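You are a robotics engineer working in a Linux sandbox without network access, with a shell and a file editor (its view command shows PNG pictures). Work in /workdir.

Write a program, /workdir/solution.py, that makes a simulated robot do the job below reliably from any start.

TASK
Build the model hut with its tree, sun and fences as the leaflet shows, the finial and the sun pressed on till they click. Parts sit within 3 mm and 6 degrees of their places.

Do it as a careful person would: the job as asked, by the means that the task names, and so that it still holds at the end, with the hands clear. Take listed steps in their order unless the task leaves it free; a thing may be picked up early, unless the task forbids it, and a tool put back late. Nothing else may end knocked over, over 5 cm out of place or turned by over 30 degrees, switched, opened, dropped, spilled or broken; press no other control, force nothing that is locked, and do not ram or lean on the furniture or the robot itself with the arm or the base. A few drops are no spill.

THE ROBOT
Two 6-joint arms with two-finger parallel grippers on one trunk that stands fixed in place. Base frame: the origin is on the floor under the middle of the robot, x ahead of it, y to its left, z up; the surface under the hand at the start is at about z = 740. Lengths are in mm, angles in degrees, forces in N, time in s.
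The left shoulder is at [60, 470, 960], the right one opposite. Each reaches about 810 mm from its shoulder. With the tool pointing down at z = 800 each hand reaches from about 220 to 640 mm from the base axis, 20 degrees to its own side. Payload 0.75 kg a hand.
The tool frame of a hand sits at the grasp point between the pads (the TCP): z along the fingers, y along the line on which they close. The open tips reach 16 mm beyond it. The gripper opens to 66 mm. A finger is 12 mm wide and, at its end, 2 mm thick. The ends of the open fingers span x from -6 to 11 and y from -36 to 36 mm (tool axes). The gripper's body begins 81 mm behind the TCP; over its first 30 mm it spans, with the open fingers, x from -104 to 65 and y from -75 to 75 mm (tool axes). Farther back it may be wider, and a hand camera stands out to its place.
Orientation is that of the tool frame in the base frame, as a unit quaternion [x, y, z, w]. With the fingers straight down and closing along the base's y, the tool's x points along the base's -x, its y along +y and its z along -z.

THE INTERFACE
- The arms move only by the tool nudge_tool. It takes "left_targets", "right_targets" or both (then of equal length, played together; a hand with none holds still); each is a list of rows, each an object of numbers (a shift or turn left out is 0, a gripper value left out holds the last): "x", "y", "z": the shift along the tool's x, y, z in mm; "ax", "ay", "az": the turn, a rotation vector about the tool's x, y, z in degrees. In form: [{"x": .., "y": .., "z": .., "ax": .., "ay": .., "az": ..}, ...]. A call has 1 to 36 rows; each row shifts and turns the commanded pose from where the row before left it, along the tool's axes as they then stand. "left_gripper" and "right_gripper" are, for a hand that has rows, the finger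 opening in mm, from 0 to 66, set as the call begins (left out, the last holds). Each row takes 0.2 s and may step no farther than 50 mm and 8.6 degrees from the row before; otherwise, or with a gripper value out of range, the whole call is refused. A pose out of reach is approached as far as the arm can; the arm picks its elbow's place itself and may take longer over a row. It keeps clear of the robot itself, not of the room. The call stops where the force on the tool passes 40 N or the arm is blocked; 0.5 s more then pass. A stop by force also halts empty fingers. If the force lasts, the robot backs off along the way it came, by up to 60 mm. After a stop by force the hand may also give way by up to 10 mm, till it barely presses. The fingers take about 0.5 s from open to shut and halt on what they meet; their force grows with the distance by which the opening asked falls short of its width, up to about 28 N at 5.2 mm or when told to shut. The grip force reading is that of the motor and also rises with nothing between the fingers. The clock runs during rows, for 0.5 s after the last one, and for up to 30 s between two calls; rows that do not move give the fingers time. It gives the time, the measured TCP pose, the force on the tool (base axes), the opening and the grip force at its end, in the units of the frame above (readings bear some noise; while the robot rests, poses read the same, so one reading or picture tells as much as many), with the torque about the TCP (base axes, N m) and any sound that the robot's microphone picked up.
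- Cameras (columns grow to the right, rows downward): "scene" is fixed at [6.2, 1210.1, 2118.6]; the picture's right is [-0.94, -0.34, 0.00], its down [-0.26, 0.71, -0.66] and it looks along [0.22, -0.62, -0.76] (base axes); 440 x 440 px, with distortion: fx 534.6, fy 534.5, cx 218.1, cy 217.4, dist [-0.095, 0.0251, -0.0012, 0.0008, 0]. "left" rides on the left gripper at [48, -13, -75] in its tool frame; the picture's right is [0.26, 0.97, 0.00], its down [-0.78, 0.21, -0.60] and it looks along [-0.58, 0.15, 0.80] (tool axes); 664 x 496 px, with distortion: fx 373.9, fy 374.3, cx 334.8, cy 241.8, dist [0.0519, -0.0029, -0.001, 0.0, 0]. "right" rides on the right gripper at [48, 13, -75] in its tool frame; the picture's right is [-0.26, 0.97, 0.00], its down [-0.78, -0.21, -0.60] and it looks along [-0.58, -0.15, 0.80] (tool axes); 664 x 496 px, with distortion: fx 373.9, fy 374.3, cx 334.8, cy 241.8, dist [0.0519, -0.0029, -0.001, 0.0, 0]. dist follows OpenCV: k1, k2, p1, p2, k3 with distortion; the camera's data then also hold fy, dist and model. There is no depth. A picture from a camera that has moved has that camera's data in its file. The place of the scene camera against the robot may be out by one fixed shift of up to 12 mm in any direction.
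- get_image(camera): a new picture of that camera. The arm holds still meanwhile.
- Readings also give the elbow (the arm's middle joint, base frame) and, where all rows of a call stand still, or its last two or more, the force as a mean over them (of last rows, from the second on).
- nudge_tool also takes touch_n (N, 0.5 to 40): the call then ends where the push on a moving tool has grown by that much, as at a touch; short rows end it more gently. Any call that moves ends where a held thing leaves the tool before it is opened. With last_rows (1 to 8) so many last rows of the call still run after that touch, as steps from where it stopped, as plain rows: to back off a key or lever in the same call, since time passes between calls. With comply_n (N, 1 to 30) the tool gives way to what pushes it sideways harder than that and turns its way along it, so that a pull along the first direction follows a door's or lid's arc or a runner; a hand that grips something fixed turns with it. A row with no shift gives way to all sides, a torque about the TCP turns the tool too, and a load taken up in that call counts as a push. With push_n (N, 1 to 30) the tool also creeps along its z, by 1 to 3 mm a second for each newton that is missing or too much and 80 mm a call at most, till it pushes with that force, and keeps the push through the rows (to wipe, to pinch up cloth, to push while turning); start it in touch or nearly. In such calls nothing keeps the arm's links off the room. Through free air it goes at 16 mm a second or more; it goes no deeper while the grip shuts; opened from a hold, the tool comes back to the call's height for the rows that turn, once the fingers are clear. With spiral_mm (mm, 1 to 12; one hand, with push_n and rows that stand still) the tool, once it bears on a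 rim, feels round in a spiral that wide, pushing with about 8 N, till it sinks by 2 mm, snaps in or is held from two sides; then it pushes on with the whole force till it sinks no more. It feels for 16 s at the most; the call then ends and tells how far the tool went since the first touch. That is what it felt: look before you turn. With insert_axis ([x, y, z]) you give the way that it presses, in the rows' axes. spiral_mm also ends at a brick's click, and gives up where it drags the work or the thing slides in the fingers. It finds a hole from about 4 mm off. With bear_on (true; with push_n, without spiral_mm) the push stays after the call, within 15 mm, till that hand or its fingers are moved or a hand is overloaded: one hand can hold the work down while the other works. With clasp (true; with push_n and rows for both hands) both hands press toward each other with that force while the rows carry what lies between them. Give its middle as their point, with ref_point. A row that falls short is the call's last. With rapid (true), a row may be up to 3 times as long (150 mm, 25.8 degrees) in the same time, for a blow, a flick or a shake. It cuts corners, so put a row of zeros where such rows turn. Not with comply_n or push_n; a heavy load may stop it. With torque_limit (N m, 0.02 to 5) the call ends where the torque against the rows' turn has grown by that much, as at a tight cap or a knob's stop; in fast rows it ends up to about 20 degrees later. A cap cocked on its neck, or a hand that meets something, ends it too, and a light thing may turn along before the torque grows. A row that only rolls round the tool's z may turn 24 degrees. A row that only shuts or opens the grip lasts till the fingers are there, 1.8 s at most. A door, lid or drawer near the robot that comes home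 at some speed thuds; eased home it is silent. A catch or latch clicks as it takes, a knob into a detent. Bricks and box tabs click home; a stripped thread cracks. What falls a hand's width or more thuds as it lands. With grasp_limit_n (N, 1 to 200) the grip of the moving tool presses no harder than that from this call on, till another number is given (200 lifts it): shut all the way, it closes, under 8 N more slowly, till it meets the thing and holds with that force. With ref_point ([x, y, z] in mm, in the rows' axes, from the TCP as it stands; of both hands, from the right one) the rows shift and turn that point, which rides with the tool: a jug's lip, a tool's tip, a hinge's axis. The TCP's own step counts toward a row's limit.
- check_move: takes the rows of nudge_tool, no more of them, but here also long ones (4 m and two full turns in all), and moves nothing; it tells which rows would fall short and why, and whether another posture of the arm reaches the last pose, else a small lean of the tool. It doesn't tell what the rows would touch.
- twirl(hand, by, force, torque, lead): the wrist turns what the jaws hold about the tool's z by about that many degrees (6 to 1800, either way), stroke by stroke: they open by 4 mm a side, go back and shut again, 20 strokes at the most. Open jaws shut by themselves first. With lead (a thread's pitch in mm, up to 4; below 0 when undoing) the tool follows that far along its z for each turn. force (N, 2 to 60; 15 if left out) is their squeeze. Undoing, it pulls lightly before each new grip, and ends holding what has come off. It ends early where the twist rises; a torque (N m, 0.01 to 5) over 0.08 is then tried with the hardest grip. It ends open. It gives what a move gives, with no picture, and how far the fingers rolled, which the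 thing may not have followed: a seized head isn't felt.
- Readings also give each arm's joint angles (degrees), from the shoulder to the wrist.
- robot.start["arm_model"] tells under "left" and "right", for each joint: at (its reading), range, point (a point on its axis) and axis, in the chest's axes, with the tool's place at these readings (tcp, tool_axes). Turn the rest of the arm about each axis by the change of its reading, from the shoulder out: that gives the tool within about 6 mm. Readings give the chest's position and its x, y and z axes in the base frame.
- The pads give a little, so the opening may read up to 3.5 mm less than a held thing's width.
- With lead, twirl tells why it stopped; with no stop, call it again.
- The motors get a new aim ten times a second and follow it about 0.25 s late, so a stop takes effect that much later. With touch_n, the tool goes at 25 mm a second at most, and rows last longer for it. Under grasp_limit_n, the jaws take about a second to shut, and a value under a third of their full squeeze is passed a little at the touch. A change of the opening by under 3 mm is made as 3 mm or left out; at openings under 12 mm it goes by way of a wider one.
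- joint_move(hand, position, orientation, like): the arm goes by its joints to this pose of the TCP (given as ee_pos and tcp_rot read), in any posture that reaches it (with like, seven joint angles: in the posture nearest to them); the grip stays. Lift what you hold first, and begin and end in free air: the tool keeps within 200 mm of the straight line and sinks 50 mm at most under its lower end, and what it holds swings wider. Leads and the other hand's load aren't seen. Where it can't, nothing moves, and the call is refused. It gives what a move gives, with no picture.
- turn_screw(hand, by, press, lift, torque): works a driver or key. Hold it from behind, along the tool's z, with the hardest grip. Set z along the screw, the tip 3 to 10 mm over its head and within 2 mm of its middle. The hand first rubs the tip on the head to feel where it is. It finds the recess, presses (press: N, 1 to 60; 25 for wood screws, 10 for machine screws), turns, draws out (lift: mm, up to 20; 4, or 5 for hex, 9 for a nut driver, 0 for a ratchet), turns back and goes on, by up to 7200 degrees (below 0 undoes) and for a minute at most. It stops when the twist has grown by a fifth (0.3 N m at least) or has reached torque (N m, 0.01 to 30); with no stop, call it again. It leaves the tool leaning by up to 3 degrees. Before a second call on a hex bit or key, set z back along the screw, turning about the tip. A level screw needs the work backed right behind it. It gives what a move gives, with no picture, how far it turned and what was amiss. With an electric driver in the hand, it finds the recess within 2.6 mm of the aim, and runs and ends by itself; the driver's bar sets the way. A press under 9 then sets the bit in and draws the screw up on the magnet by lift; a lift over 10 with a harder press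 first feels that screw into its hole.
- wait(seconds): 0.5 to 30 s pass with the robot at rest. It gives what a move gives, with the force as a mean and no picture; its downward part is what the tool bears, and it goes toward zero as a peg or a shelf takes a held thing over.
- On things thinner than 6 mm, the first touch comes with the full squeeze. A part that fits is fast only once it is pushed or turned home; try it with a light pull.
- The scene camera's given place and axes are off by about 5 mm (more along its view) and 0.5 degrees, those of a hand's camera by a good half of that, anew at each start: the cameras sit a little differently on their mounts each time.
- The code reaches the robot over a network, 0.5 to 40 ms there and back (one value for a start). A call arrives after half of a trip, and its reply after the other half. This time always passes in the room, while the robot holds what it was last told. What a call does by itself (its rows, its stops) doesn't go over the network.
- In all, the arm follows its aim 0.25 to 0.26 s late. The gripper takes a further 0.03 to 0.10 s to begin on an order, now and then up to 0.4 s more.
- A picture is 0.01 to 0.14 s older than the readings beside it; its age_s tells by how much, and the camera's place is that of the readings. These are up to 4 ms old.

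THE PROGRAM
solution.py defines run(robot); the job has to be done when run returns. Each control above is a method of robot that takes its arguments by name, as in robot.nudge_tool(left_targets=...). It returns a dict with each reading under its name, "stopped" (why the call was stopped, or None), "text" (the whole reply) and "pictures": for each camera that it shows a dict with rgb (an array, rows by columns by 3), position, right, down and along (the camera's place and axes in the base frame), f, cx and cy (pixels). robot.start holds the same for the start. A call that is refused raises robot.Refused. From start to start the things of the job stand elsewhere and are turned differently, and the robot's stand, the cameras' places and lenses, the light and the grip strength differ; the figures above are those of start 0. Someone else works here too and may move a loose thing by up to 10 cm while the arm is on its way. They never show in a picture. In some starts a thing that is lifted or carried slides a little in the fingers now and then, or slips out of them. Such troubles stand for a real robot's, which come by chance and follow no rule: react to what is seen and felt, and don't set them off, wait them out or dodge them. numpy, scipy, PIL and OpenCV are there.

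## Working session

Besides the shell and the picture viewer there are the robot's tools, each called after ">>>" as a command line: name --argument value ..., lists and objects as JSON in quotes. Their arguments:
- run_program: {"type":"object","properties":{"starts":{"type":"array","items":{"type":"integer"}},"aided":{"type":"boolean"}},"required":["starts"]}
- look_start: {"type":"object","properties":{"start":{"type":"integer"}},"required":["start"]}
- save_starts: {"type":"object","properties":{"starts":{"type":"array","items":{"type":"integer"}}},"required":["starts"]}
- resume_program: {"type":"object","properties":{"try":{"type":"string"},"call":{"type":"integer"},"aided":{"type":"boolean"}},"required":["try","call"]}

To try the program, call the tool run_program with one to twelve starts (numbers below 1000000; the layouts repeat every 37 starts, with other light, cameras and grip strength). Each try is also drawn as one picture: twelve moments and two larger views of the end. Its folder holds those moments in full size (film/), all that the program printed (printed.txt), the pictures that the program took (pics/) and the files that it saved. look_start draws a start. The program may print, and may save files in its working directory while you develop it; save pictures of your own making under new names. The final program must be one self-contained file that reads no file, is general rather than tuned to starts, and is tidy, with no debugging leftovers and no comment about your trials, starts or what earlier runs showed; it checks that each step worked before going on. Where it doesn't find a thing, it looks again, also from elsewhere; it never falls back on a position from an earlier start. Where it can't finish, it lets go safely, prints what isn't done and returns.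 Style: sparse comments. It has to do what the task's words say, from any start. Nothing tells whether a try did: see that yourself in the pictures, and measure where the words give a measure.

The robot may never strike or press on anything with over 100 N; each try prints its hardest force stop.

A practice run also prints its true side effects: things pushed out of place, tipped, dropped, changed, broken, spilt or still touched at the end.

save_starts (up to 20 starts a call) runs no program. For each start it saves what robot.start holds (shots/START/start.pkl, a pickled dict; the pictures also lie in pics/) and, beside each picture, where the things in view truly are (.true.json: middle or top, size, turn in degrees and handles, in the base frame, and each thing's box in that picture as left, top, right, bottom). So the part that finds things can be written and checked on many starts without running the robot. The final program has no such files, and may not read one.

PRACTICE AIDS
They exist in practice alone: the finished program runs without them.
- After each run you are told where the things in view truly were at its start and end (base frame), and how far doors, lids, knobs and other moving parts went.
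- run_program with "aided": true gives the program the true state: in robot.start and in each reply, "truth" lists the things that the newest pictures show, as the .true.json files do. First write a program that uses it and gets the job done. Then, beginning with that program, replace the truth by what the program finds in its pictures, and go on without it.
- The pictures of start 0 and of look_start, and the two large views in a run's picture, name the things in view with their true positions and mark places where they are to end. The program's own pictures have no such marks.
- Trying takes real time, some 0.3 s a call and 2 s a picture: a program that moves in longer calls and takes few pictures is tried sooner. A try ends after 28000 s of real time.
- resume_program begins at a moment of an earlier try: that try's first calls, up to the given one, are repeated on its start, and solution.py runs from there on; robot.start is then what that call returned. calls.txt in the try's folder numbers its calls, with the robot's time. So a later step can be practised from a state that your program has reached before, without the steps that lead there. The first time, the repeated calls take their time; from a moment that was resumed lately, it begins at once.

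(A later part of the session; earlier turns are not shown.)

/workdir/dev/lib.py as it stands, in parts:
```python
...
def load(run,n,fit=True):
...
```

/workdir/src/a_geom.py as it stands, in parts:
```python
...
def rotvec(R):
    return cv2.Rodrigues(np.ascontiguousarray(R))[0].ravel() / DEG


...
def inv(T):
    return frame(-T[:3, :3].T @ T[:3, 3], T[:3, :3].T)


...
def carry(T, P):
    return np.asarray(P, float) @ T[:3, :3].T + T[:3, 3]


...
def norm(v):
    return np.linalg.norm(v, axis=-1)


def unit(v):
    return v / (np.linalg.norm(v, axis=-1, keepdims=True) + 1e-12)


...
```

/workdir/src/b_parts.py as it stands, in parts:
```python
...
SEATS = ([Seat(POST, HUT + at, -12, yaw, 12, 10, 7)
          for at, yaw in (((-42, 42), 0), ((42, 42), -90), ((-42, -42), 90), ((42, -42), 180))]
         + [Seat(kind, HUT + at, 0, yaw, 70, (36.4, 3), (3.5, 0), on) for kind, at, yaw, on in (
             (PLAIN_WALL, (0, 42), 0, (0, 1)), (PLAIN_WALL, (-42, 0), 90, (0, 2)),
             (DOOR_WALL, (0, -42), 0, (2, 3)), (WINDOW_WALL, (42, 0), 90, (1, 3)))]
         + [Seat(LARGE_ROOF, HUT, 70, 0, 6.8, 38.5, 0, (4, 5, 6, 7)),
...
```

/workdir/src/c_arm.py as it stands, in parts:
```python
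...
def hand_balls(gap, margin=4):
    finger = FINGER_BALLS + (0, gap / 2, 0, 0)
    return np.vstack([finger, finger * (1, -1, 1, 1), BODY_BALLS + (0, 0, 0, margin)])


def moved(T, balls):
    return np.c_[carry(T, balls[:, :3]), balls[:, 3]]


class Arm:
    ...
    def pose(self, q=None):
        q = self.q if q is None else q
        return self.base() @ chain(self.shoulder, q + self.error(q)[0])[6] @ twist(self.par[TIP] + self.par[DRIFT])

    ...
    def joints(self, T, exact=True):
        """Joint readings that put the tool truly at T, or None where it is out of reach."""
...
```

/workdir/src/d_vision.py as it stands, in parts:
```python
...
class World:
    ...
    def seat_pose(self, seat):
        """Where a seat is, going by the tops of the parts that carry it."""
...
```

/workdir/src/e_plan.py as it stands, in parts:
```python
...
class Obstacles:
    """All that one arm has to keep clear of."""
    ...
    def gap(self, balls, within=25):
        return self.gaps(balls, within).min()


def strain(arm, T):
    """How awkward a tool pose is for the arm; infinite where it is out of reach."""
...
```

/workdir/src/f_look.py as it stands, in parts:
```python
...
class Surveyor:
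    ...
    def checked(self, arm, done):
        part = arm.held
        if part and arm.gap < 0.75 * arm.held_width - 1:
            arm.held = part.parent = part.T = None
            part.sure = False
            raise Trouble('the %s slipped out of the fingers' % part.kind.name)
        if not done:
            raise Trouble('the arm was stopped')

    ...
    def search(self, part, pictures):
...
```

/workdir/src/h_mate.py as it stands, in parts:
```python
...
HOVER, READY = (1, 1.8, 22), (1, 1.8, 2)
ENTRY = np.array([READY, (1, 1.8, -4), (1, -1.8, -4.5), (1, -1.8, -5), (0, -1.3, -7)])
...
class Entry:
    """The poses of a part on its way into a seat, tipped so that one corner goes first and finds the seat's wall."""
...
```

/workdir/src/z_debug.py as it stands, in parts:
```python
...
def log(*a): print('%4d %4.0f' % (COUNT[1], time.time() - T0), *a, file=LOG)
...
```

```bash
cd /workdir; grep -E "MEASURE|SHOVE|shoved|GAUGE|TROUBLE|LOCK|RECHECK" runs/051_start124/log.txt | cut -c1-190; awk '$1>=860 && $1<=1100' runs/051_start121/log.txt | grep -v '   pic' | grep -v "  lead" | cut -c1-190 | head -70
```

```text
 109  322 GAUGE post 0.91 [-0.22  0.16  0.08 -0.22  0.06 -0.09] misfit 0.12 pic 29
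 138  396 GAUGE post 0.93 [ 0.04 -0.09 -0.02  0.02  0.21  1.08] misfit 0.18 pic 35
 168  477 GAUGE post 0.90 [ 0.04  0.15  0.05  0.18 -0.13  0.66] misfit 0.12 pic 41
 202  571 GAUGE post 0.90 [ 0.16 -0.09  0.08 -0.23  0.12 -0.24] misfit 0.09 pic 49
 242  668 GAUGE plain wall 0.91 [ 0.1   0.23 -0.01  0.07 -0.06 -0.03] misfit 0.16 pic 59
 279  771 GAUGE plain wall 0.98 [-0.87 -0.33 -0.13 -0.22 -0.01  0.59] misfit 0.45 pic 67
 316  881 GAUGE door wall 0.93 [-0.06  0.41 -0.02  0.18  0.4   0.14] misfit 0.08 pic 77
 356  985 GAUGE window wall 0.98 [ 0.28  0.29  0.12 -0.11  0.18  0.3 ] misfit 0.22 pic 87
 386 1062 GAUGE large roof 0.76 [ 0.45  0.25  0.22 -0.05 -0.16 -0.  ] misfit 0.28 pic 93
 419 1154 GAUGE medium roof 0.87 [-0.41 -0.14  0.32 -0.22  0.02  0.  ] misfit 0.29 pic 99
 450 1228 GAUGE small roof 0.93 [-0.32 -0.14 -0.08 -0.28 -0.14  0.  ] misfit 0.30 pic 105
 493 1357 GAUGE finial 0.92 [ 0.57 -0.38  1.31 -0.57  0.15  0.  ] misfit 1.49 pic 117
 501 1378 GAUGE finial 0.99 [ 0.49 -0.45  1.45 -0.38  0.02  0.  ] misfit 1.40 pic 119
 517 1409 GAUGE finial 0.99 [ 0.48 -0.32  0.19 -0.15 -0.16 -0.  ] misfit 1.15 pic 121
 517 1409 LOCK True
 525 1427 MEASURE finial [1.9  1.42] [2.24 2.04] [1.94 2.26] [2.35 2.03] pic 123
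 532 1441  SHOVE left [1.93 2.28 1.15]
 537 1451  shoved [ 0.69 -0.15 -0.23]
 545 1465 MEASURE finial [1.75 1.26] [1.62 0.52] [0.56 0.54] [1.34 0.26] pic 126
 552 1475  SHOVE left [0.83 0.53 0.41]
 557 1482  shoved [ 0.38  0.08 -0.04]
 565 1497 MEASURE finial [1.6 1.2] [1.48 0.48] [0.16 0.11] [0.96 0.11] pic 129
 592 1563 GAUGE pole 0.93 [-0.23  0.01  0.37 -0.22  0.08 -0.  ] misfit 0.16 pic 135
 619 1620 GAUGE trunk 0.97 [-0.05  0.1   0.06  0.09  0.08  0.  ] misfit 0.02 pic 141
 653 1675 GAUGE large crown 0.92 [-0.11  0.11 -0.3   0.55 -0.02  0.  ] misfit 0.10 pic 147
 705 1781 GAUGE small crown 0.91 [ 0.37  0.01  0.3   0.2  -0.03 -0.  ] misfit 0.32 pic 157
 803 2093 GAUGE sun 0.89 [-0.3  -0.09  1.27  0.05 -0.16  0.  ] misfit 0.76 pic 180
 809 2099 GAUGE sun 0.97 [-0.32  0.    1.23  0.26 -0.18 -0.  ] misfit 0.76 pic 182
 823 2120 GAUGE sun 0.82 [-0.18  0.14  0.13  0.19 -0.19  0.  ] misfit 0.36 pic 184
 823 2120 LOCK True
 856 2179 GAUGE fence 0.87 [ 0.07 -0.11  0.07 -0.16  0.08 -0.12] misfit 0.04 pic 192
 885 2234 GAUGE fence 0.84 [ 0.17 -0.05  0.22 -0.17  0.06  0.03] misfit 0.10 pic 200
 893 2247 MEASURE finial [1.71 1.29] [1.69 0.65] [0.34 0.23] [1.25 0.21] pic 202
 900 2258  SHOVE left [0.99 0.52 0.3 ]
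 904 2264  shoved [ 0.64  0.07 -0.34]
 912 2277 MEASURE finial [1.54 1.05] [1.19 1.23] [0.34 0.25] [ 1.19 -0.01] pic 205
 918 2285 MEASURE small crown [-0.19 -0.04] [-0.67 -0.46] [-0.04 -0.27] pic 207
 924 2293 MEASURE sun [0.21 0.28] [0.19 0.34] pic 209
 930 2304 MEASURE fence [0.14 0.12] pic 211
 936 2312 MEASURE fence [0.34 0.03] pic 213
 864 2107  closed 32.2 23.1 [-0.33  0.07 -0.33  0.46 -0.03 -0.38]
 866 2111  held 32.4 [ 0.32  0.1  -1.32  0.24 -0.12  0.03]
 873 2123     lower True [ 0.78 -0.43  2.51] [-15.4, 0.9, 9.1]
 876 2127  set down
 885 2157 EXAMINE sun True [447. 357. 773.] [447.4 357.4 757.7] yaw 1 tilt 0.0 pic 196
 885 2158 TAKE sun left cost 1.5 lean 0 [ 0.   0.  13.3] 34 50 50 from [447.4 357.4 757.7] yaw 1 tilt 0.0 to [425. 200. 894.] pic 197
 893 2169  closed 32.5 23.5 [ 0.59 -0.03  0.57 -0.24  0.11 -0.01]
 895 2171  held 32.5 [ 1.02 -0.04  0.41 -0.47 -1.3   0.08]
 901 2196  sight 0.99 hold [ -3.19   0.1  -20.98] rel [ 0.57 -1.1  31.84 -0.99  0.66  0.  ] seat [-0.12  0.44  0.77] pic 200
 902 2197     at [-2.   -0.16 16.35 -0.04  0.41 -0.  ] err [-2.   -0.16 -0.65] F [5.9, -5.2, 1.8]
 903 2198     at [ 0.76 -0.47 16.46 -0.2  -0.27 -0.  ] err [ 0.76 -0.47 -0.54] F [-3.7, 2.4, -2.4]
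 904 2199     at [-0.49  0.11 14.22  0.19  0.07  0.  ] err [-0.49  0.11  0.22] F [1.2, -1.1, 3.7]
 905 2200     at [-0.33  0.04 14.17 -0.24  0.24 -0.  ] err [-0.33  0.04  0.17] F [-8.8, 6.7, -2.5]
 906 2201     at [ 0.3  -0.04 14.93  0.1  -0.15 -0.  ] err [ 0.3  -0.04  0.93] F [10.7, -8.9, -0.2]
 907 2201     at [ 0.28  0.02 13.74 -0.01 -0.1  -0.  ] err [ 0.28  0.02 -0.26] F [-2.9, 1.4, 2.5]
 908 2202     at [-0.09 -0.44 13.76 -0.17  0.09  0.  ] err [-0.09 -0.44 -0.24] F [-7.7, 6.2, -2.2]
 909 2204     at [ 1.82  1.99 11.18  0.48 -0.42  0.  ] err [1.82 1.99 3.18] F [4.0, -2.6, 9.6]
 910 2206     at [ 1.    1.31  8.28  0.48 -0.42  0.  ] err [1.   1.31 2.1 ] F [1.2, -1.7, 7.4]
 911 2209     at [ 1.38  1.97  7.26  0.65 -0.62  0.  ] err [1.38 1.97 3.98] F [1.9, -1.6, 7.9]
 913 2212  sight 0.91 hold [ -3.21   0.09 -20.38] rel [5.71 4.96 8.2  0.23 0.07 0.  ] seat [-3.85 -2.04  0.81] pic 202
 914 2217     at [ 0.3  -0.45  5.07 -0.08  0.15 -0.  ] err [-1.02 -1.15 -2.13] F [-8.4, 5.7, 2.9]
 917 2223     at [ 2.73  2.5   4.18  0.69 -0.41  0.  ] err [2.73 2.5  4.21] F [3.9, -1.6, 11.3]
 919 2230  sight 0.90 hold [ -3.67   0.11 -20.01] rel [ 7.44  6.4   5.27 -0.54  1.18 -0.  ] seat [-8.69 -6.03  0.55] pic 204
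 920 2236     at [ 1.6   0.24  0.71 -0.06 -0.27 -0.  ] err [ 0.28 -0.47 -3.56] F [-5.5, 3.0, 3.2]
 922 2240  ENTER sun True [0.71 0.71] [0 0] [ 2.12  0.87  0.4   0.04 -0.31 -0.  ]
 926 2252 GAUGE sun 0.02 [-0.72 -0.63  1.23 -2.26  2.8  -0.01] misfit 0.80 pic 206
 926 2252 TROUBLE the sun does not sit right | mate < fill pic 206
 926 2252    CHECKPOINT trouble3 call 926
 926 2252 SURVEY 4 pic 207
 977 2347 EXAMINE sun True [508.  76. 755.] [509.1  72.8 769.2] yaw 132 tilt 152.1 pic 221
 977 2347    CHECKPOINT seat16 call 977
 987 2379 EXAMINE sun True [502.  75. 756.] [509.1  72.5 769.7] yaw 74 tilt 152.2 pic 224
 987 2400 TAKE sun left cost 12.6 lean 140 [ 0.   0.  13.3] 34 40 50 from [509.1  72.5 769.7] yaw 74 tilt 152.2 to [342. 384. 772.] pic 225
 995 2421  closed 32.9 22.7 [-0.26 -0.06  0.87 -0.48 -0.42  0.09]
 997 2424  held 32.9 [-0.58  0.    0.73 -0.61 -0.19 -0.09]
1005 2436     lower True [0.08 0.2  1.39] [-6.1, 4.1, 9.8]
1008 2440  set down
1017 2459 EXAMINE sun True [343. 399. 771.] [342.6 384.1 771.9] yaw -1 tilt 92.6 pic 231
1017 2464 TAKE sun left cost 4.6 lean 50 [ 0.   0.  13.3] 34 50 50 from [342.6 384.1 771.9] yaw -1 tilt 92.6 to [444. 360. 758.] pic 232
1024 2473  closed 32.5 22.8 [ 0.11  0.    0.67 -0.06 -0.2  -0.22]
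1026 2476  held 32.5 [ 0.68 -0.01 -0.78 -0.02 -0.55 -0.12]
1034 2487     lower True [-1.23 -0.28  1.27] [-10.8, 0.8, 7.0]
1037 2490  set down
1046 2509 EXAMINE sun True [443. 358. 773.] [443.3 357.9 757.7] yaw 1 tilt 0.0 pic 238
1046 2509 TAKE sun left cost 1.5 lean 0 [ 0.   0.  13.3] 34 50 50 from [443.3 357.9 757.7] yaw 1 tilt 0.0 to [425. 201. 894.] pic 239
1054 2518  closed 32.7 23.1 [-0.45 -0.   -1.11 -0.04 -0.19 -0.06]
1056 2520  held 32.7 [-0.07 -0.01 -0.65 -0.31 -0.44 -0.02]
1062 2537  sight 1.00 hold [ -2.07   0.09 -19.98] rel [ 0.52 -0.8  31.4  -0.12  0.04  0.  ] seat [-0.52  0.29  1.13] pic 242
1063 2538     at [-0.75  0.49 17.72 -0.   -0.13 -0.  ] err [-0.75  0.49  0.72] F [0.8, -1.9, 4.4]
1064 2538     at [-0.9   0.37 17.43 -0.06  0.03  0.  ] err [-0.9   0.37  0.43] F [1.0, -0.3, 2.2]
1065 2539     at [-0.75  0.6  15.12 -0.   -0.12 -0.  ] err [-0.75  0.6   1.12] F [1.9, -1.2, 3.7]
1066 2540     at [-0.13 -0.04 13.13 -0.06  0.03  0.  ] err [-0.13 -0.04 -0.87] F [1.7, -0.9, 3.1]
1067 2540     at [-0.03 -0.42 13.02  0.03  0.25 -0.  ] err [-0.03 -0.42 -0.98] F [4.6, -2.3, -1.3]
1068 2541     at [ 0.28 -0.11 14.12  0.04 -0.01  0.  ] err [ 0.28 -0.11  0.12] F [-1.7, 0.3, -5.9]
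1069 2542     at [ 0.5   0.48 14.52  0.04 -0.01  0.  ] err [0.5  0.48 0.52] F [4.3, -4.1, -1.8]
1070 2544     at [-0.56 -0.35  5.75 -0.16  0.08  0.  ] err [-0.56 -0.35 -2.25] F [-0.8, 0.4, 2.1]
1071 2547     at [ 0.19  1.06  0.42  0.16 -0.05  0.  ] err [ 0.19  1.06 -0.33] F [1.8, -1.8, 6.3]
1071 2547  ENTER sun True [0.71 0.71] [0 0] [ 0.19  1.06  0.42  0.16 -0.05  0.  ]
1075 2553 GAUGE sun 0.98 [ 0.28  0.08  0.66 -0.21 -0.05  0.  ] misfit 0.67 pic 244
1075 2553    CHECKPOINT lock16 call 1075
1082 2564 GAUGE sun 0.98 [ 0.02 -0.58  1.05 -0.44  0.03  0.  ] misfit 0.78 pic 246
1082 2564  PRESS left lean 0 24
1096 2588 GAUGE sun 0.99 [-0.1  -1.61 -0.18 -0.58  0.08  0.  ] misfit 0.37 pic 248
1096 2588 LOCK True
1096 2588    CHECKPOINT seat17 call 1096
1096 2588 TAKE fence left cost 1.5 lean 0 [25.5  0.  35. ] 6 22 22 from [406.4 366.2 748. ] yaw 86 tilt 0.0 to [278.  33. 756.] pic 249
```

```bash
cd /workdir; grep -H "slipped out" runs/0[2-5]*/log.txt | sed 's/runs.//; s/.log.txt:/ /; s/TROUBLE the//; s/slipped out of the fingers//' | cut -c1-130; for r in 118 128; do awk '$1>=395 && $1<=480' runs/051_start$r/log.txt | grep -E "TAKE|closed|held|REPLY|TROUBLE|EXAMINE" | cut -c1-260; done
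```

```text
026_start7  391  730  medium roof  | checked < take < fill pic 88
026_start7  429  803  medium roof  | checked < take < fill pic 103
026_start7  464  880  medium roof  | checked < take < fill pic 117
029_start21  340  595  medium roof  | checked < reaches < travel < mate < fill pic 81
029_start21  621 1385  large crown  | checked < take < fill pic 148
037_start112  417  616  medium roof  | checked < take < fill pic 108
037_start44  374  672  large roof  | checked < reaches < travel < mate < fill pic 97
039_start48  679 1361  large crown  | checked < take < fill pic 183
041_start78  348  604  medium roof  | checked < reaches < travel < mate < fill pic 90
041_start83  340  646  medium roof  | checked < take < fill pic 88
043_start92  681 1077  medium roof  | checked < reaches < overview < survey pic 167
049_start102  502 1304  small roof  | checked < reaches < travel < mate < fill pic 116
049_start108  609 1652  large crown  | checked < take < fill pic 135
051_start118  414 1144  medium roof  | checked < reaches < travel < mate < fill pic 93
051_start121  614 1494  large crown  | checked < take < fill pic 130
051_start128  415 1082  medium roof  | checked < reaches < travel < mate < fill pic 93
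051_start128  473 1225  medium roof  | checked < reaches < travel < mate < fill pic 109
 401 1111 TAKE medium roof right cost 3.1 lean 10 [ 0.  0. 35.] 23 39 39 from [ 380.7 -236.1  758. ] yaw 1 tilt 0.0 to [385.  26. 857.] pic 92
 410 1134  closed 23.0 33.2 [ 0.12 -0.   -0.54 -0.07 -0.05 -0.12]
 412 1139  held 23.0 [ 0.12 -0.03 -0.97  0.06  0.05 -0.06]
 414 1144 REPLY stopped in row 6 (right hand): the held thing left the tool; the commanded pose is now the measured one ["right joints allow a turn about the tool's z of: [130.0, -210.0]", 'stopped in row 6 (right hand): the held thing left the tool; the comma
 414 1144 TROUBLE the medium roof slipped out of the fingers | checked < reaches < travel < mate < fill pic 93
 463 1251 EXAMINE medium roof True [ 392. -248.  783.] [ 373.2 -246.9  758. ] yaw -0 tilt 0.0 pic 108
 463 1257 TAKE medium roof right cost 3.0 lean 10 [ 0.  0. 35.] 23 39 39 from [ 373.2 -246.9  758. ] yaw -0 tilt 0.0 to [384.  26. 857.] pic 109
 471 1275  closed 22.9 33.2 [0.68 0.02 0.27 0.23 0.08 0.09]
 473 1280  held 22.9 [ 0.95 -0.06 -0.24 -0.02  0.42 -0.1 ]
 402 1048 TAKE medium roof right cost 3.0 lean 20 [ 0.  0. 35.] 23 39 39 from [ 382.6 -188.7  758. ] yaw 0 tilt 0.0 to [382.  80. 857.] pic 92
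 411 1067  closed 22.9 33.1 [-0.38  0.02  0.05  0.13 -0.22 -0.15]
 413 1075  held 22.9 [-0.93 -0.05 -0.28  0.01 -0.22 -0.16]
 415 1082 REPLY stopped in row 8 (right hand): the held thing left the tool; the commanded pose is now the measured one ["right joints allow a turn about the tool's z of: [220.0, -120.0]", 'stopped in row 8 (right hand): the held thing left the tool; the comma
 415 1082 TROUBLE the medium roof slipped out of the fingers | checked < reaches < travel < mate < fill pic 93
 461 1192 EXAMINE medium roof True [ 404. -152.  759.] [ 382.4 -160.2  762.2] yaw 0 tilt 3.5 pic 107
 461 1192 TAKE medium roof right cost 2.7 lean 30 [ 0.  0. 35.] 23 39 39 from [ 382.4 -160.2  762.2] yaw 0 tilt 3.5 to [382.  80. 857.] pic 108
 469 1213  closed 22.9 32.4 [-0.09  0.    0.49  0.03 -0.26  0.  ]
 471 1219  held 22.9 [-0.66 -0.04  0.34 -0.03 -0.31 -0.13]
 473 1225 REPLY stopped in row 9 (right hand): the held thing left the tool; the commanded pose is now the measured one ["right joints allow a turn about the tool's z of: [300.0, -40.0]", 'heard: thud', 'stopped in row 9 (right hand): the held thing left the t
 473 1225 TROUBLE the medium roof slipped out of the fingers | checked < reaches < travel < mate < fill pic 109
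```

```bash
cd /workdir; awk '$1>=838 && $1<=912' runs/051_start120/log.txt | grep -v '   pic' | cut -c1-170; cat > dev/a_tmp.py <<'E'
import glob,re,collections,numpy as np
vec=lambda s: np.array(s.split(),float)
D=dict(lr=6.8,mr=16,sr=14.3,fin=15.7,lc=36.8,sc=14.8,sun=12)
C=collections.Counter()
for f in sorted(glob.glob('/workdir/runs/04[1-9]_*/log.txt')+glob.glob('/workdir/runs/03[179]_*/log.txt')+glob.glob('/workdir/runs/05*/log.txt')):
    ats=[]
    for l in open(f):
        m=re.search(r' at \[(.*?)\] err \[(.*?)\] F \[(.*?)\]',l)
        if m: ats.append((vec(m[1]),vec(m[2])))
        m=re.search(r'ENTER (\w+) (\w+)',l)
        if m:
            if m[1] in D:
                h=[a[0][2] for a in ats if abs(a[0][2]-a[1][2]-(D[m[1]]-4))<0.1]
                if h: C[m[1],'blocked' if h[0]>D[m[1]]-1.5 else 'free',m[2]]+=1
            ats=[]
for k in D: print(k,{(b,r):C[k,b,r] for b in ('free','blocked') for r in ('True','False')})
E
python dev/a_tmp.py
```

```text
 838 1879 GAUGE sun 0.95 [ 0.06 -1.04  0.63  0.26 -0.85 -0.  ] misfit 0.40 pic 185
 838 1879 LOCK True
 838 1879    CHECKPOINT seat17 call 838
 838 1881 TAKE fence left cost 1.7 lean 0 [25.5  0.  35. ] 6 22 22 from [372.5 350.4 748. ] yaw 91 tilt 0.0 to [247.  33. 756.] pic 186
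 850 1907  closed 4.6 33.2 [-0.75  0.    1.7   0.   -0.36  0.  ]
 852 1911  held 4.6 [ 0.56  0.04  1.92 -0.17 -0.26  0.08]
 859 1962  sight 0.89 hold [-28.46   0.12 -44.02] rel [ 0.4   0.05 32.4  11.57 -4.47  0.13] seat [0. 0. 0.] pic 189
 860 1965     at [ 1.05  1.97 17.5  11.67 -4.77  0.05] err [-0.6   0.52 -0.81] F [1.1, -2.1, 2.9]
 861 1966     at [ 1.32  1.1  17.49 12.11 -4.97  0.03] err [-0.34 -0.36 -0.81] F [3.2, -6.9, -5.1]
 862 1966     at [ 2.95  1.8  15.52 12.25 -5.31 -0.05] err [1.29 0.35 0.22] F [0.6, 0.4, 3.0]
 863 1967     at [ 2.95  1.9  15.32 12.25 -5.31 -0.05] err [1.3  0.45 0.02] F [-0.3, 2.3, 1.9]
 864 1968     at [ 0.6   1.48 14.29 11.67 -4.77  0.04] err [-1.06  0.03 -1.01] F [-2.9, 8.6, 1.2]
 865 1969     at [ 2.17  2.03 15.99 12.19 -5.06 -0.05] err [0.52 0.57 0.68] F [2.5, -6.8, -3.2]
 866 1969     at [ 1.31  1.03 15.3  12.12 -4.97 -0.05] err [-0.35 -0.43 -0.01] F [1.7, -5.1, -2.5]
 867 1976     at [-1.23  1.05  4.15  0.26 -0.24 -0.09] err [0.98 1.43 1.15] F [-3.2, 8.0, 1.8]
 868 1979     at [-0.24  0.91  0.33  0.04  0.02  0.08] err [-0.24  0.91  1.18] F [2.1, -3.0, 8.5]
 870 1985  sight 0.88 hold [-28.55   0.11 -44.03] rel [ 0.28 -0.42  0.15 -0.13  0.05 -0.08] seat [0. 0. 0.] pic 191
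 870 1985  ENTER fen True [-1. -1.] [ 5 12] [ 0.28 -0.42  0.15 -0.13  0.05 -0.08]
 874 1994 GAUGE fence 0.90 [ 0.24 -0.28  0.35 -0.03  0.02 -0.08] misfit 0.17 pic 193
 874 1994    CHECKPOINT seat18 call 874
 874 1995 TAKE fence left cost 2.1 lean 10 [-8.5  0.  30. ] 6 22 16 from [371.3 460.  748. ] yaw 91 tilt 0.0 to [239. 144. 756.] pic 194
 885 2012  closed 4.6 32.9 [-0.45  0.    1.06  0.   -0.35  0.  ]
 887 2015  held 4.6 [ 0.29  0.13  1.72  0.32 -0.73  0.13]
 894 2045  sight 0.94 hold [  0.75   0.09 -39.24] rel [  2.89  -1.88  36.05 -11.86  -4.99   0.23] seat [0. 0. 0.] pic 197
 895 2046     at [  1.32  -0.59  17.7  -11.67  -4.95  -0.1 ] err [-0.34  0.86 -0.6 ] F [-0.1, -1.5, 3.6]
 896 2046     at [  1.71  -1.67  18.03 -11.92  -5.16  -0.2 ] err [ 0.05 -0.22 -0.28] F [-4.2, 4.0, 1.4]
 897 2047     at [  2.16  -1.67  15.91 -12.25  -5.12   0.1 ] err [ 0.5  -0.21  0.6 ] F [-3.9, 3.3, 2.8]
 898 2048     at [  2.14  -0.85  15.22 -11.94  -5.15   0.13] err [ 0.48  0.6  -0.08] F [2.4, -1.9, 2.8]
 899 2048     at [  1.37  -2.23  15.06 -12.08  -4.84   0.11] err [-0.29 -0.78 -0.24] F [-0.5, 1.3, 0.2]
 900 2049     at [  1.8   -1.94  15.3  -12.24  -5.12  -0.06] err [ 0.15 -0.49 -0.01] F [-0.6, -1.0, -0.7]
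 901 2054     at [-0.66  1.48  7.46  0.59 -0.6   0.15] err [2.59 2.13 4.46] F [5.0, -5.7, -2.7]
 902 2057     at [-0.46  1.19  3.76  0.05 -0.05 -0.37] err [-0.46  1.19  1.3 ] F [0.7, 1.7, 3.5]
 903 2059     at [ 0.35  1.33  1.13  0.19 -0.23 -0.28] err [0.35 1.33 2.36] F [0.8, 2.1, 10.1]
 905 2063  sight 0.91 hold [  0.13   0.08 -39.53] rel [ 0.52 -0.24  0.55  0.07  0.89 -0.22] seat [0. 0. 0.] pic 199
 905 2063  ENTER fen True [-1.  1.] [ 5 12] [ 0.52 -0.24  0.55  0.07  0.89 -0.22]
 909 2070 GAUGE fence 0.86 [ 0.1  -0.1  -0.04 -0.17  0.28 -0.01] misfit 0.07 pic 201
lr {('free', 'True'): 67, ('free', 'False'): 0, ('blocked', 'True'): 5, ('blocked', 'False'): 0}
mr {('free', 'True'): 66, ('free', 'False'): 2, ('blocked', 'True'): 6, ('blocked', 'False'): 13}
sr {('free', 'True'): 64, ('free', 'False'): 0, ('blocked', 'True'): 7, ('blocked', 'False'): 0}
fin {('free', 'True'): 61, ('free', 'False'): 0, ('blocked', 'True'): 10, ('blocked', 'False'): 5}
lc {('free', 'True'): 71, ('free', 'False'): 0, ('blocked', 'True'): 0, ('blocked', 'False'): 0}
sc {('free', 'True'): 69, ('free', 'False'): 0, ('blocked', 'True'): 2, ('blocked', 'False'): 20}
sun {('free', 'True'): 68, ('free', 'False'): 4, ('blocked', 'True'): 3, ('blocked', 'False'): 87}
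```

```bash
cd /workdir/dev; cat > a_tmp.py <<'E'
from lib import *
import re
for f in sorted(glob.glob('/workdir/runs/051_*/log.txt')):
    run=f.split('/')[-2]; first=False
    for l in open(f):
        m=re.search(r'CHECKPOINT seat(\d+)',l)
        if m: k=int(m[1])
        if 'TAKE' in l: first=True; take=l
        m=re.search(r' sight .* pic (\d+)',l)
        if m and first and k>=17: n=int(m[1])
        if m: first=False
        m=re.search(r'ENTER fen (\w+) \[(.*?)\]',l)
        if m and n:
            w,p=load(run,n,False); arm=p.arm; part=arm.held; seat=SEATS[k]; goal=w.seat_pose(seat)
            spin=min(part.kind.spins,key=lambda s: norm(rotvec((inv(goal@s)@part.pose())[:3,:3])))
            ob=Obstacles(w,arm,[part],alone=True); outward=unit(carry(inv(goal),arm.shoulder)*(-1,-1,0)); out=[]
            for b in range(45,405,90):
                e=Entry(seat,spin,b,1); tools=[e.pose(goal,*st)@inv(part.T) for st in (HOVER,ENTRY[3],(0,0,3-seat.depth))]
                if all(arm.joints(T) is not None for T in tools):
                    out.append('%s r%4.1f s%.1f a%.1f'%(''.join('+' if v>0 else '-' for v in e.way),min(ob.gap(moved(T,hand_balls(arm.gap,1)),20) for T in tools[:2]),max(strain(arm,T) for T in tools[:2]),abs(e.across@outward)))
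            print(run[4:],k,re.search(r'lean.*?\]',take)[0].replace('  ',' '),m[1],m[2],'up %.1f'%ob.gap(moved(tools[2],hand_balls(arm.gap,1)),20),'|',' | '.join(out)); n=None
E
python a_tmp.py
```

```text
start110 17 lean 10 [ 0. 0. 31.] True -1. -1. up 6.1 | ++ r-10.7 sinf a0.4 | -+ r-13.7 s0.0 a0.9 | -- r 2.0 s0.1 a0.4 | +- r 1.8 s0.3 a0.9
start110 18 lean 0 [-25.5  0.  35. ] True -1. -1. up 9.7 | ++ r-12.2 s0.0 a0.3 | -+ r 5.4 s0.0 a0.9 | -- r18.2 s0.0 a0.3 | +- r17.9 s0.0 a0.9
start118 17 lean 0 [25.5 0. 35. ] True -1. -1. up 10.0 | -+ r-10.1 s0.3 a1.0 | -- r20.0 s0.0 a0.3 | +- r18.6 s0.1 a1.0
start118 18 lean 0 [-25.5  0.  35. ] True -1. -1. up 10.0 | ++ r-12.1 s0.0 a0.2 | -+ r 5.5 s0.0 a1.0 | -- r19.7 s0.0 a0.2 | +- r20.0 s0.0 a1.0
start119 17 lean 10 [-8.5 0. 30. ] True 1. 1. up 11.1 | ++ r 4.1 s0.0 a0.0 | -+ r-10.2 s0.0 a1.0 | -- r18.1 sinf a0.0 | +- r15.8 s0.3 a1.0
start119 18 lean 30 [-25.5  0.  35. ] True  1. -1. up 17.0 | ++ r19.2 s1.8 a1.0 | -+ r18.6 s3.4 a0.2 | -- r18.7 s0.3 a1.0 | +- r20.0 s0.1 a0.2
start120 17 lean 0 [25.5 0. 35. ] True -1. -1. up 13.2 | ++ r 1.8 s0.0 a0.4 | -+ r-10.1 s0.0 a0.9 | -- r 2.5 s0.0 a0.4 | +- r 2.8 s0.0 a0.9
start120 18 lean 10 [-8.5 0. 30. ] True -1.  1. up 9.3 | ++ r-11.4 s0.0 a0.3 | -+ r 4.6 s0.1 a0.9 | -- r-8.3 s1.7 a0.3 | +- r-6.4 s0.0 a0.9
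start121 17 lean 0 [25.5 0. 35. ] True -1. -1. up 10.6 | ++ r 3.7 s0.0 a0.3 | -+ r-8.0 s0.0 a0.9 | -- r20.0 s0.0 a0.3 | +- r18.8 s0.0 a0.9
start121 18 lean 0 [-25.5  0.  35. ] True -1. -1. up 9.7 | ++ r-12.3 s0.0 a0.2 | -+ r 5.4 s0.0 a1.0 | -- r18.2 s0.2 a0.2 | +- r20.0 s0.0 a1.0
start122 17 lean 0 [-25.5  0.  35. ] False 1. 1. up 7.4 | ++ r 3.8 s0.5 a1.0 | -+ r-13.1 s0.3 a0.1 | -- r20.0 s0.9 a1.0
start122 18 lean 10 [-8.5 0. 30. ] True  1. -1. up 11.3 | ++ r-9.5 s0.0 a1.0 | -+ r 6.2 s0.3 a0.1 | -- r16.3 s0.1 a1.0 | +- r18.2 s0.1 a0.1
start123 17 lean 0 [25.5 0. 35. ] True -1. -1. up 10.7 | -+ r-9.5 s0.4 a0.9 | -- r20.0 s0.0 a0.5 | +- r19.1 s2.3 a0.9
start123 18 lean 10 [-8.5 0. 30. ] True -1. -1. up 7.9 | ++ r-12.9 s0.0 a0.4 | -+ r 4.6 s0.1 a0.9 | -- r12.0 s0.4 a0.4 | +- r17.1 s0.0 a0.9
start124 17 lean 0 [25.5 0. 35. ] True  1. -1. up 13.0 | ++ r 3.3 s0.1 a1.0 | -+ r-7.6 s0.2 a0.1 | -- r20.0 s0.3 a1.0 | +- r20.0 s0.2 a0.1
start124 18 lean 10 [-8.5 0. 30. ] True  1. -1. up 9.6 | ++ r-11.8 s0.5 a1.0 | -- r14.0 s0.4 a1.0 | +- r15.9 s0.3 a0.0
start125 17 lean 10 [ 0. 0. 31.] False -1. -1. up 5.1 | -+ r-12.9 s1.8 a1.0 | -- r13.2 s0.1 a0.1 | +- r13.4 s0.1 a1.0
start125 18 lean 10 [-8.5 0. 30. ] True -1.  1. up 6.0 | ++ r-14.8 s0.0 a1.0 | -+ r 3.0 s0.1 a0.2 | -- r14.6 s1.1 a1.0
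start126 17 lean 10 [-8.5 0. 30. ] True 1. 1. up 7.7 | ++ r 3.9 s0.1 a0.3 | -+ r-14.1 s0.0 a0.9 | +- r15.1 sinf a0.9
start126 18 lean 30 [-25.5  0.  35. ] True -1.  1. up 17.1 | ++ r16.7 s0.0 a1.0 | -+ r18.8 s0.4 a0.2 | -- r18.8 s0.6 a1.0
start127 17 lean 10 [-8.5 0. 30. ] True  1. -1. up 7.6 | ++ r 3.9 s0.1 a1.0 | -+ r-13.9 s0.0 a0.0 | -- r16.6 s0.0 a1.0 | +- r14.6 s1.2 a0.0
start127 18 lean 0 [25.5 0. 35. ] True  1. -1. up 11.7 | ++ r-9.8 s0.2 a1.0 | -- r19.2 s0.0 a1.0 | +- r20.0 s0.0 a0.2
start128 17 lean 0 [25.5 0. 35. ] True -1. -1. up 10.7 | ++ r 1.6 s0.5 a0.4 | -+ r-9.9 s0.0 a0.9 | -- r20.0 s0.0 a0.4 | +- r18.8 s0.0 a0.9
start128 18 lean 10 [-8.5 0. 30. ] True  1. -1. up 8.5 | ++ r-13.1 s0.0 a0.3 | -+ r 4.2 s0.1 a1.0 | -- r15.9 s1.3 a0.3 | +- r18.0 s0.0 a1.0
```

```bash
cd /workdir; for r in 120 124; do awk '/CHECKPOINT seat11/{p=1} /CHECKPOINT lock11/{p=0} p' runs/051_start$r/log.txt | grep -v '   pic' | cut -c1-170; done; for r in runs/051_* runs/049_*; do echo $r $(grep -E "GAUGE (small roof|finial)" $r/log.txt | sed 's/.*misfit //; s/ pic.*//' | tr '\n' ' ') '|' $(grep -c SHOVE $r/log.txt) $(grep "MEASURE finial" $r/log.txt | tail -1 | cut -c26-); done
```

```text
 501 1167    CHECKPOINT seat11 call 501
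 501 1168 TAKE finial right cost 2.1 lean 30 [ 0.  0. 15.] 24 40 40 from [ 401.7 -284.4  758. ] yaw -5 tilt 0.0 to [341.  97. 899.] pic 117
 510 1186  closed 22.6 32.9 [-0.39  0.02  0.26  0.22 -0.02  0.21]
 512 1190  held 22.6 [-1.13 -0.05 -0.45  0.19 -0.65  0.3 ]
 518 1206  sight 0.87 hold [ -8.92  -0.09 -19.54] rel [ 0.48 -2.83 33.24 -0.95 -1.49 -0.  ] seat [-0.36 -0.08  0.78] pic 120
 519 1208     at [ 1.31  2.1  20.62 -0.   -0.35  0.  ] err [ 1.31  2.1  -0.08] F [7.5, 16.8, 1.4]
 520 1209     at [-0.08 -0.33 20.76 -0.05  0.08  0.  ] err [-0.08 -0.33  0.06] F [7.1, 14.8, 0.2]
 521 1211     at [ 0.18 -0.36 14.49  0.17 -0.36  0.  ] err [ 0.18 -0.36 -3.21] F [-4.6, -11.8, -2.1]
 522 1213     at [-0.77 -0.   19.98 -0.02  0.35  0.  ] err [-0.77 -0.    2.28] F [2.9, 9.0, -1.4]
 523 1214     at [ 1.14  1.57 19.57  0.1  -0.13  0.  ] err [1.14 1.57 1.87] F [-0.5, -0.9, 3.2]
 524 1215     at [-0.78 -1.54 16.34  0.01 -0.06  0.  ] err [-0.78 -1.54 -1.36] F [2.5, 3.3, 3.6]
 525 1217     at [-0.18 -0.59 16.93  0.09 -0.14  0.  ] err [-0.18 -0.59 -0.77] F [-2.9, -6.0, -4.1]
 526 1221     at [ 0.16  0.67 12.42 -0.1   0.28  0.  ] err [0.16 0.67 0.72] F [1.2, 3.9, 3.5]
 527 1225     at [-0.44  0.18  8.39  0.01  0.31  0.  ] err [-0.44  0.18  0.97] F [1.3, 2.9, 3.4]
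 528 1229     at [-0.19  0.33  4.59  0.02  0.3   0.  ] err [-0.19  0.33  1.2 ] F [2.3, 3.6, 3.6]
 529 1234     at [-1.34  0.79  1.37  0.15  0.36  0.  ] err [-1.34  0.79  2.87] F [1.4, 2.5, 6.2]
 530 1240     at [ 2.6  -1.46  1.39 -0.55 -0.1  -0.  ] err [ 1.25 -2.12  1.02] F [-1.3, -1.6, 6.1]
 534 1252  sight 0.91 hold [ -8.95  -0.07 -19.43] rel [-0.11 -0.43  1.52 -0.48  0.19 -0.  ] seat [ 2.36 -1.43  0.86] pic 122
 535 1264     at [ 3.43 -1.41  1.56 -0.8  -0.24 -0.  ] err [ 2.08 -2.07  1.04] F [-2.6, -5.6, 10.9]
 539 1282  sight 0.82 hold [ -8.93  -0.03 -19.54] rel [-0.12 -0.25  1.52 -1.21 -0.24 -0.01] seat [ 6.68 -2.95  1.22] pic 124
 539 1282  ENTER fin True [0.71 0.71] [0 0] [-0.12 -0.25  1.52 -1.21 -0.24 -0.01]
 543 1301 GAUGE finial 0.94 [-0.48  0.05  1.13 -0.   -0.09  0.  ] misfit 1.94 pic 126
 450 1228    CHECKPOINT seat11 call 450
 450 1228 TAKE finial right cost 2.1 lean 30 [ 0.  0. 15.] 24 40 40 from [ 444.  -366.1  758. ] yaw -6 tilt 0.0 to [440.  64. 899.] pic 106
 459 1247  closed 22.8 27.0 [-0.08 -0.01  0.15  0.01  0.22  0.28]
 461 1251  held 22.8 [-0.4  -0.04 -0.9   0.03  0.9   0.28]
 467 1270  sight 0.94 hold [-10.3    0.01 -18.88] rel [ 2.14  0.32 31.52  1.44 -1.68 -0.  ] seat [-0.44  0.62  0.8 ] pic 109
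 468 1272     at [ 0.39 -0.19 22.17 -0.12  0.14 -0.  ] err [ 0.39 -0.19  1.47] F [9.5, 14.4, 0.4]
 469 1273     at [-0.5   1.68 18.39  0.28 -0.31 -0.  ] err [-0.5   1.68 -2.31] F [-8.0, -12.1, -2.0]
 470 1274     at [ 0.04 -0.25 15.18 -0.08 -0.04  0.  ] err [ 0.04 -0.25 -2.52] F [7.7, 9.8, -0.3]
 471 1275     at [ 0.73 -0.37 20.57  0.09  0.25 -0.  ] err [ 0.73 -0.37  2.87] F [2.8, 3.3, -3.0]
 472 1276     at [-0.39  1.06 15.29  0.28 -0.3  -0.  ] err [-0.39  1.06 -2.41] F [-7.1, -10.0, -0.4]
 473 1278     at [-1.1   0.25 17.38  0.04 -0.04 -0.  ] err [-1.1   0.25 -0.32] F [4.0, 5.3, -1.5]
 474 1279     at [-0.89 -0.63 20.88 -0.32  0.22  0.  ] err [-0.89 -0.63  3.18] F [9.5, 12.6, 1.2]
 475 1282     at [ 1.06 -0.01 10.87  0.1   0.14 -0.  ] err [ 1.06 -0.01 -0.83] F [-1.0, -0.8, 1.6]
 476 1285     at [ 0.04  0.24  5.28 -0.08 -0.04  0.  ] err [ 0.04  0.24 -0.59] F [1.2, 2.4, 2.8]
 477 1290     at [-0.31 -0.29  1.68 -0.25  0.13  0.  ] err [-0.31 -0.29  3.18] F [-2.5, -3.0, 4.9]
 479 1292  sight 0.95 hold [-10.2    0.04 -18.73] rel [-0.06 -0.16  1.44 -0.97  0.48  0.  ] seat [-0.9   0.64  0.81] pic 111
 480 1298     at [ 2.84  3.13  1.44  0.19 -0.48 -0.  ] err [3.43 1.75 1.  ] F [-5.2, -6.6, 5.6]
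 484 1305  sight 0.96 hold [-10.15   0.06 -18.57] rel [ 0.98  0.81  1.57 -0.53 -0.03  0.  ] seat [0.51 2.16 0.84] pic 113
 485 1314     at [ 2.98  4.26  2.06  0.46 -0.75 -0.  ] err [3.57 2.88 1.49] F [-2.7, -3.5, 10.9]
 489 1333  sight 0.89 hold [-10.07   0.04 -18.7 ] rel [ 1.22  0.03  1.91  0.49 -0.81 -0.  ] seat [2.43 6.91 1.01] pic 115
 489 1333  ENTER fin True [0.71 0.71] [0 0] [ 1.22  0.03  1.91  0.49 -0.81 -0.  ]
 493 1357 GAUGE finial 0.92 [ 0.57 -0.38  1.31 -0.57  0.15  0.  ] misfit 1.49 pic 117
runs/051_start110 0.91 0.89 0.91 0.58 | 1 [-0.04 -0.6 ] [ 0.41 -0.76] [ 0.46 -1.33] [ 0.75 -0.92] pic 174
runs/051_start118 0.72 0.85 0.80 0.48 | 1 [-0.07 1.02] [-0.16 0.36] [-0.63 0.03] [-0.45 -0.11] pic 208
runs/051_start119 0.30 1.29 1.37 1.06 | 1 [1.76 0.25] [0.87 0.15] [ 0.32 -0.16] [0.77 0.3 ] pic 188
runs/051_start120 0.27 1.94 1.75 1.32 | 4 [2.13 1.62] [2.2 1.63] [1.56 1.35] [2.1 1.62] pic 203
runs/051_start121 0.29 0.61 0.74 0.45 | 1 [-0.57 -0.31] [-0.14 0.13] [-0.44 -0.1 ] [-0.67 -0.04] pic 266
runs/051_start122 0.36 0.77 0.85 0.55 | 0 [0.36 0.27] [0.34 0.48] [-0.05 0.77] [-0.08 0.86] pic 227
runs/051_start123 0.29 0.72 0.76 0.50 | 0 [0.06 0.55] [0.57 0.22] [0.29 0.13] [0.94 0.17] pic 173
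runs/051_start124 0.30 1.49 1.40 1.15 | 3 [1.54 1.05] [1.19 1.23] [0.34 0.25] [ 1.19 -0.01] pic 205
runs/051_start125 0.31 1.69 1.69 1.46 | 1 [ 0.02 -1.06] [ 0.42 -0.54] [ 0.49 -0.18] [ 0.64 -0.34] pic 201
runs/051_start126 0.31 0.59 0.75 0.47 | 1 [-0.79 0.5 ] [-0.96 0.75] [-1.16 0.67] [-1.01 1.28] pic 201
runs/051_start127 0.66 1.03 0.99 0.70 | 2 [0.19 0.36] [ 0.24 -0.03] [ 0.38 -0.36] [ 0.43 -0.01] pic 179
runs/051_start128 0.41 0.68 0.75 0.39 | 1 [-0.13 0.36] [-0.3 -0.29] [-0.21 -0.27] [-0.7 -0.73] pic 208
runs/049_start101 0.70 2.45 2.36 1.93 | 5 [-0.91 -1.63] [-0.17 -0.39] [ 0.12 -0.42] [-0.73 -0.73] pic 214
runs/049_start102 0.80 0.76 0.79 0.70 | 2 [ 1.56 -0.34] [ 1.39 -0.69] [ 1.26 -0.66] [ 1.19 -0.91] pic 208
runs/049_start103 0.26 1.51 1.54 1.15 | 2 [0.04 1.63] [-0.32 1.42] [-0.69 1.18] [-0.78 1.17] pic 210
runs/049_start104 0.63 2.36 2.21 1.26 | 3 [-0.84 -0.11] [0.05 0.49] [0.2 0.64] [-0.38 0.79] pic 148
runs/049_start105 0.48 2.21 2.11 1.34 | 2 [1.33 1.4 ] [0.74 0.63] [0.38 0.53] [1.02 0.4 ] pic 197
runs/049_start106 0.70 0.87 0.94 0.68 | 3 [0.94 1.49] [0.52 0.53] [-0.02 -0.05] [0.14 0.4 ] pic 230
runs/049_start107 0.67 0.86 0.79 0.53 | 5 [ 1.46 -0.63] [ 1.05 -0.82] [-0.17 -0.48] [ 0.68 -0.65] pic 229
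runs/049_start108 0.54 2.01 1.92 1.11 | 2 [1.74 1.24] [0.36 0.49] [-0.1 0.5] [0.64 0.85] pic 204
runs/049_start109 0.33 0.80 0.88 0.47 | 2 [-0.27 0.97] [0.08 0.29] [0.18 0.04] [0.24 0.11] pic 209
runs/049_start99 0.29 0.60 0.82 0.69 | 1 [-1.4 0.53] [-0.78 0.35] [-0.49 0.38] [-0.94 -0.47] pic 261
```

```bash
cd /workdir; grep -n "def seat_pose" -A28 src/*.py | cut -d- -f3- | cut -c1-150; grep -n "def misfit" -A10 src/*.py | cut -c1-170; grep -n "def stack" -A22 src/d_vision.py | cut -c1-150
```

```text
src/d_vision.py:280:    def seat_pose(self, seat):
        """Where a seat is, going by the tops of the parts that carry it."""
        lawn = self.lawn.pose()
        if not seat.on:
            return lawn @ seat.T
        planned, found = [], []
        for k, carrier in zip(seat.on, self.carriers(seat)):
            top = (0, 0, carrier.shape.points[:, 2].max())
            planned.append(carry(SEATS[k].T, top))
            found.append(carry(inv(lawn) @ carrier.pose(), top))
        shift = np.mean(found, 0) - np.mean(planned, 0)
        yaw = wrap(heading(found[1] - found[0]) - heading(planned[1] - planned[0])) if len(seat.on) == 2 else 0
        return lawn @ frame(shift) @ seat.T @ turn(rz(yaw))

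    def homes(self, part):
        """The free pockets and seats that could hold a part, each with the board that it belongs to."""
        homes = [(self.trays[tray].pose() @ frame(at, rz(yaw)), self.trays[tray])
                 for kind, tray, at, yaw in PACKING if kind is part.kind and at[2]]
        homes += [(self.seat_pose(seat), self.lawn) for seat in SEATS if seat.kind is part.kind and all(self.carriers(seat))]
        twins = [b for b in self.parts if b.sure and b is not part and b.kind is part.kind]
        return [(T, board) for T, board in homes if not any(b.misfit(T) < 2 for b in twins)]

    def put(self, body, T, sigma, parent=None, axes=None):
        """Sets a body's pose afresh; sigma is about its own axes, or about those of the frame axes."""
        body.parent, body.T = parent, T if parent is None else inv(parent.pose()) @ T
        self.cov[body.at, :] = self.cov[:, body.at] = 0
        self.loosen(body, sigma, axes)

    def loosen(self, body, sigma, axes=None, along=()):
src/d_vision.py:233:    def misfit(self, T):
src/d_vision.py-234-        """How far the body is from a pose, as a share of the 3 mm and 6 degrees that are allowed."""
src/d_vision.py-235-        off = inv(T) @ self.pose()
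src/d_vision.py-236-        turned_by = min(norm(rotvec((off @ spin)[:3, :3])) for spin in self.kind.spins) if self.kind.turns else angle(off[:3, 2], UP)
src/d_vision.py-237-        return max(norm(carry(off, self.shape.middle) - self.shape.middle) / 3, turned_by / 6)
src/d_vision.py-238-
src/d_vision.py-239-    def jacobian(self, size):
src/d_vision.py-240-        J = np.zeros((6, size)) if self.parent is None else self.parent.jacobian(size)
src/d_vision.py-241-        if self.at:
src/d_vision.py-242-            J[:, self.at] += adjoint(self.pose())
src/d_vision.py-243-        return J
273:    def stack(self, seat):
274-        """The filled seats that lie one over another at a seat's place, from the bottom up."""
275-        return [other for other in SEATS if other in self.filled and norm((other.T - seat.T)[:2, 3]) < 1]
276-
277-    def neighbours(self, seat):
278-        return [part for other, part in self.filled.items() if other is not seat and norm((other.T - seat.T)[:2, 3]) < 95]
279-
280-    def seat_pose(self, seat):
281-        """Where a seat is, going by the tops of the parts that carry it."""
282-        lawn = self.lawn.pose()
283-        if not seat.on:
284-            return lawn @ seat.T
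285-        planned, found = [], []
286-        for k, carrier in zip(seat.on, self.carriers(seat)):
287-            top = (0, 0, carrier.shape.points[:, 2].max())
288-            planned.append(carry(SEATS[k].T, top))
289-            found.append(carry(inv(lawn) @ carrier.pose(), top))
290-        shift = np.mean(found, 0) - np.mean(planned, 0)
291-        yaw = wrap(heading(found[1] - found[0]) - heading(planned[1] - planned[0])) if len(seat.on) == 2 else 0
292-        return lawn @ frame(shift) @ seat.T @ turn(rz(yaw))
293-
294-    def homes(self, part):
295-        """The free pockets and seats that could hold a part, each with the board that it belongs to."""
```

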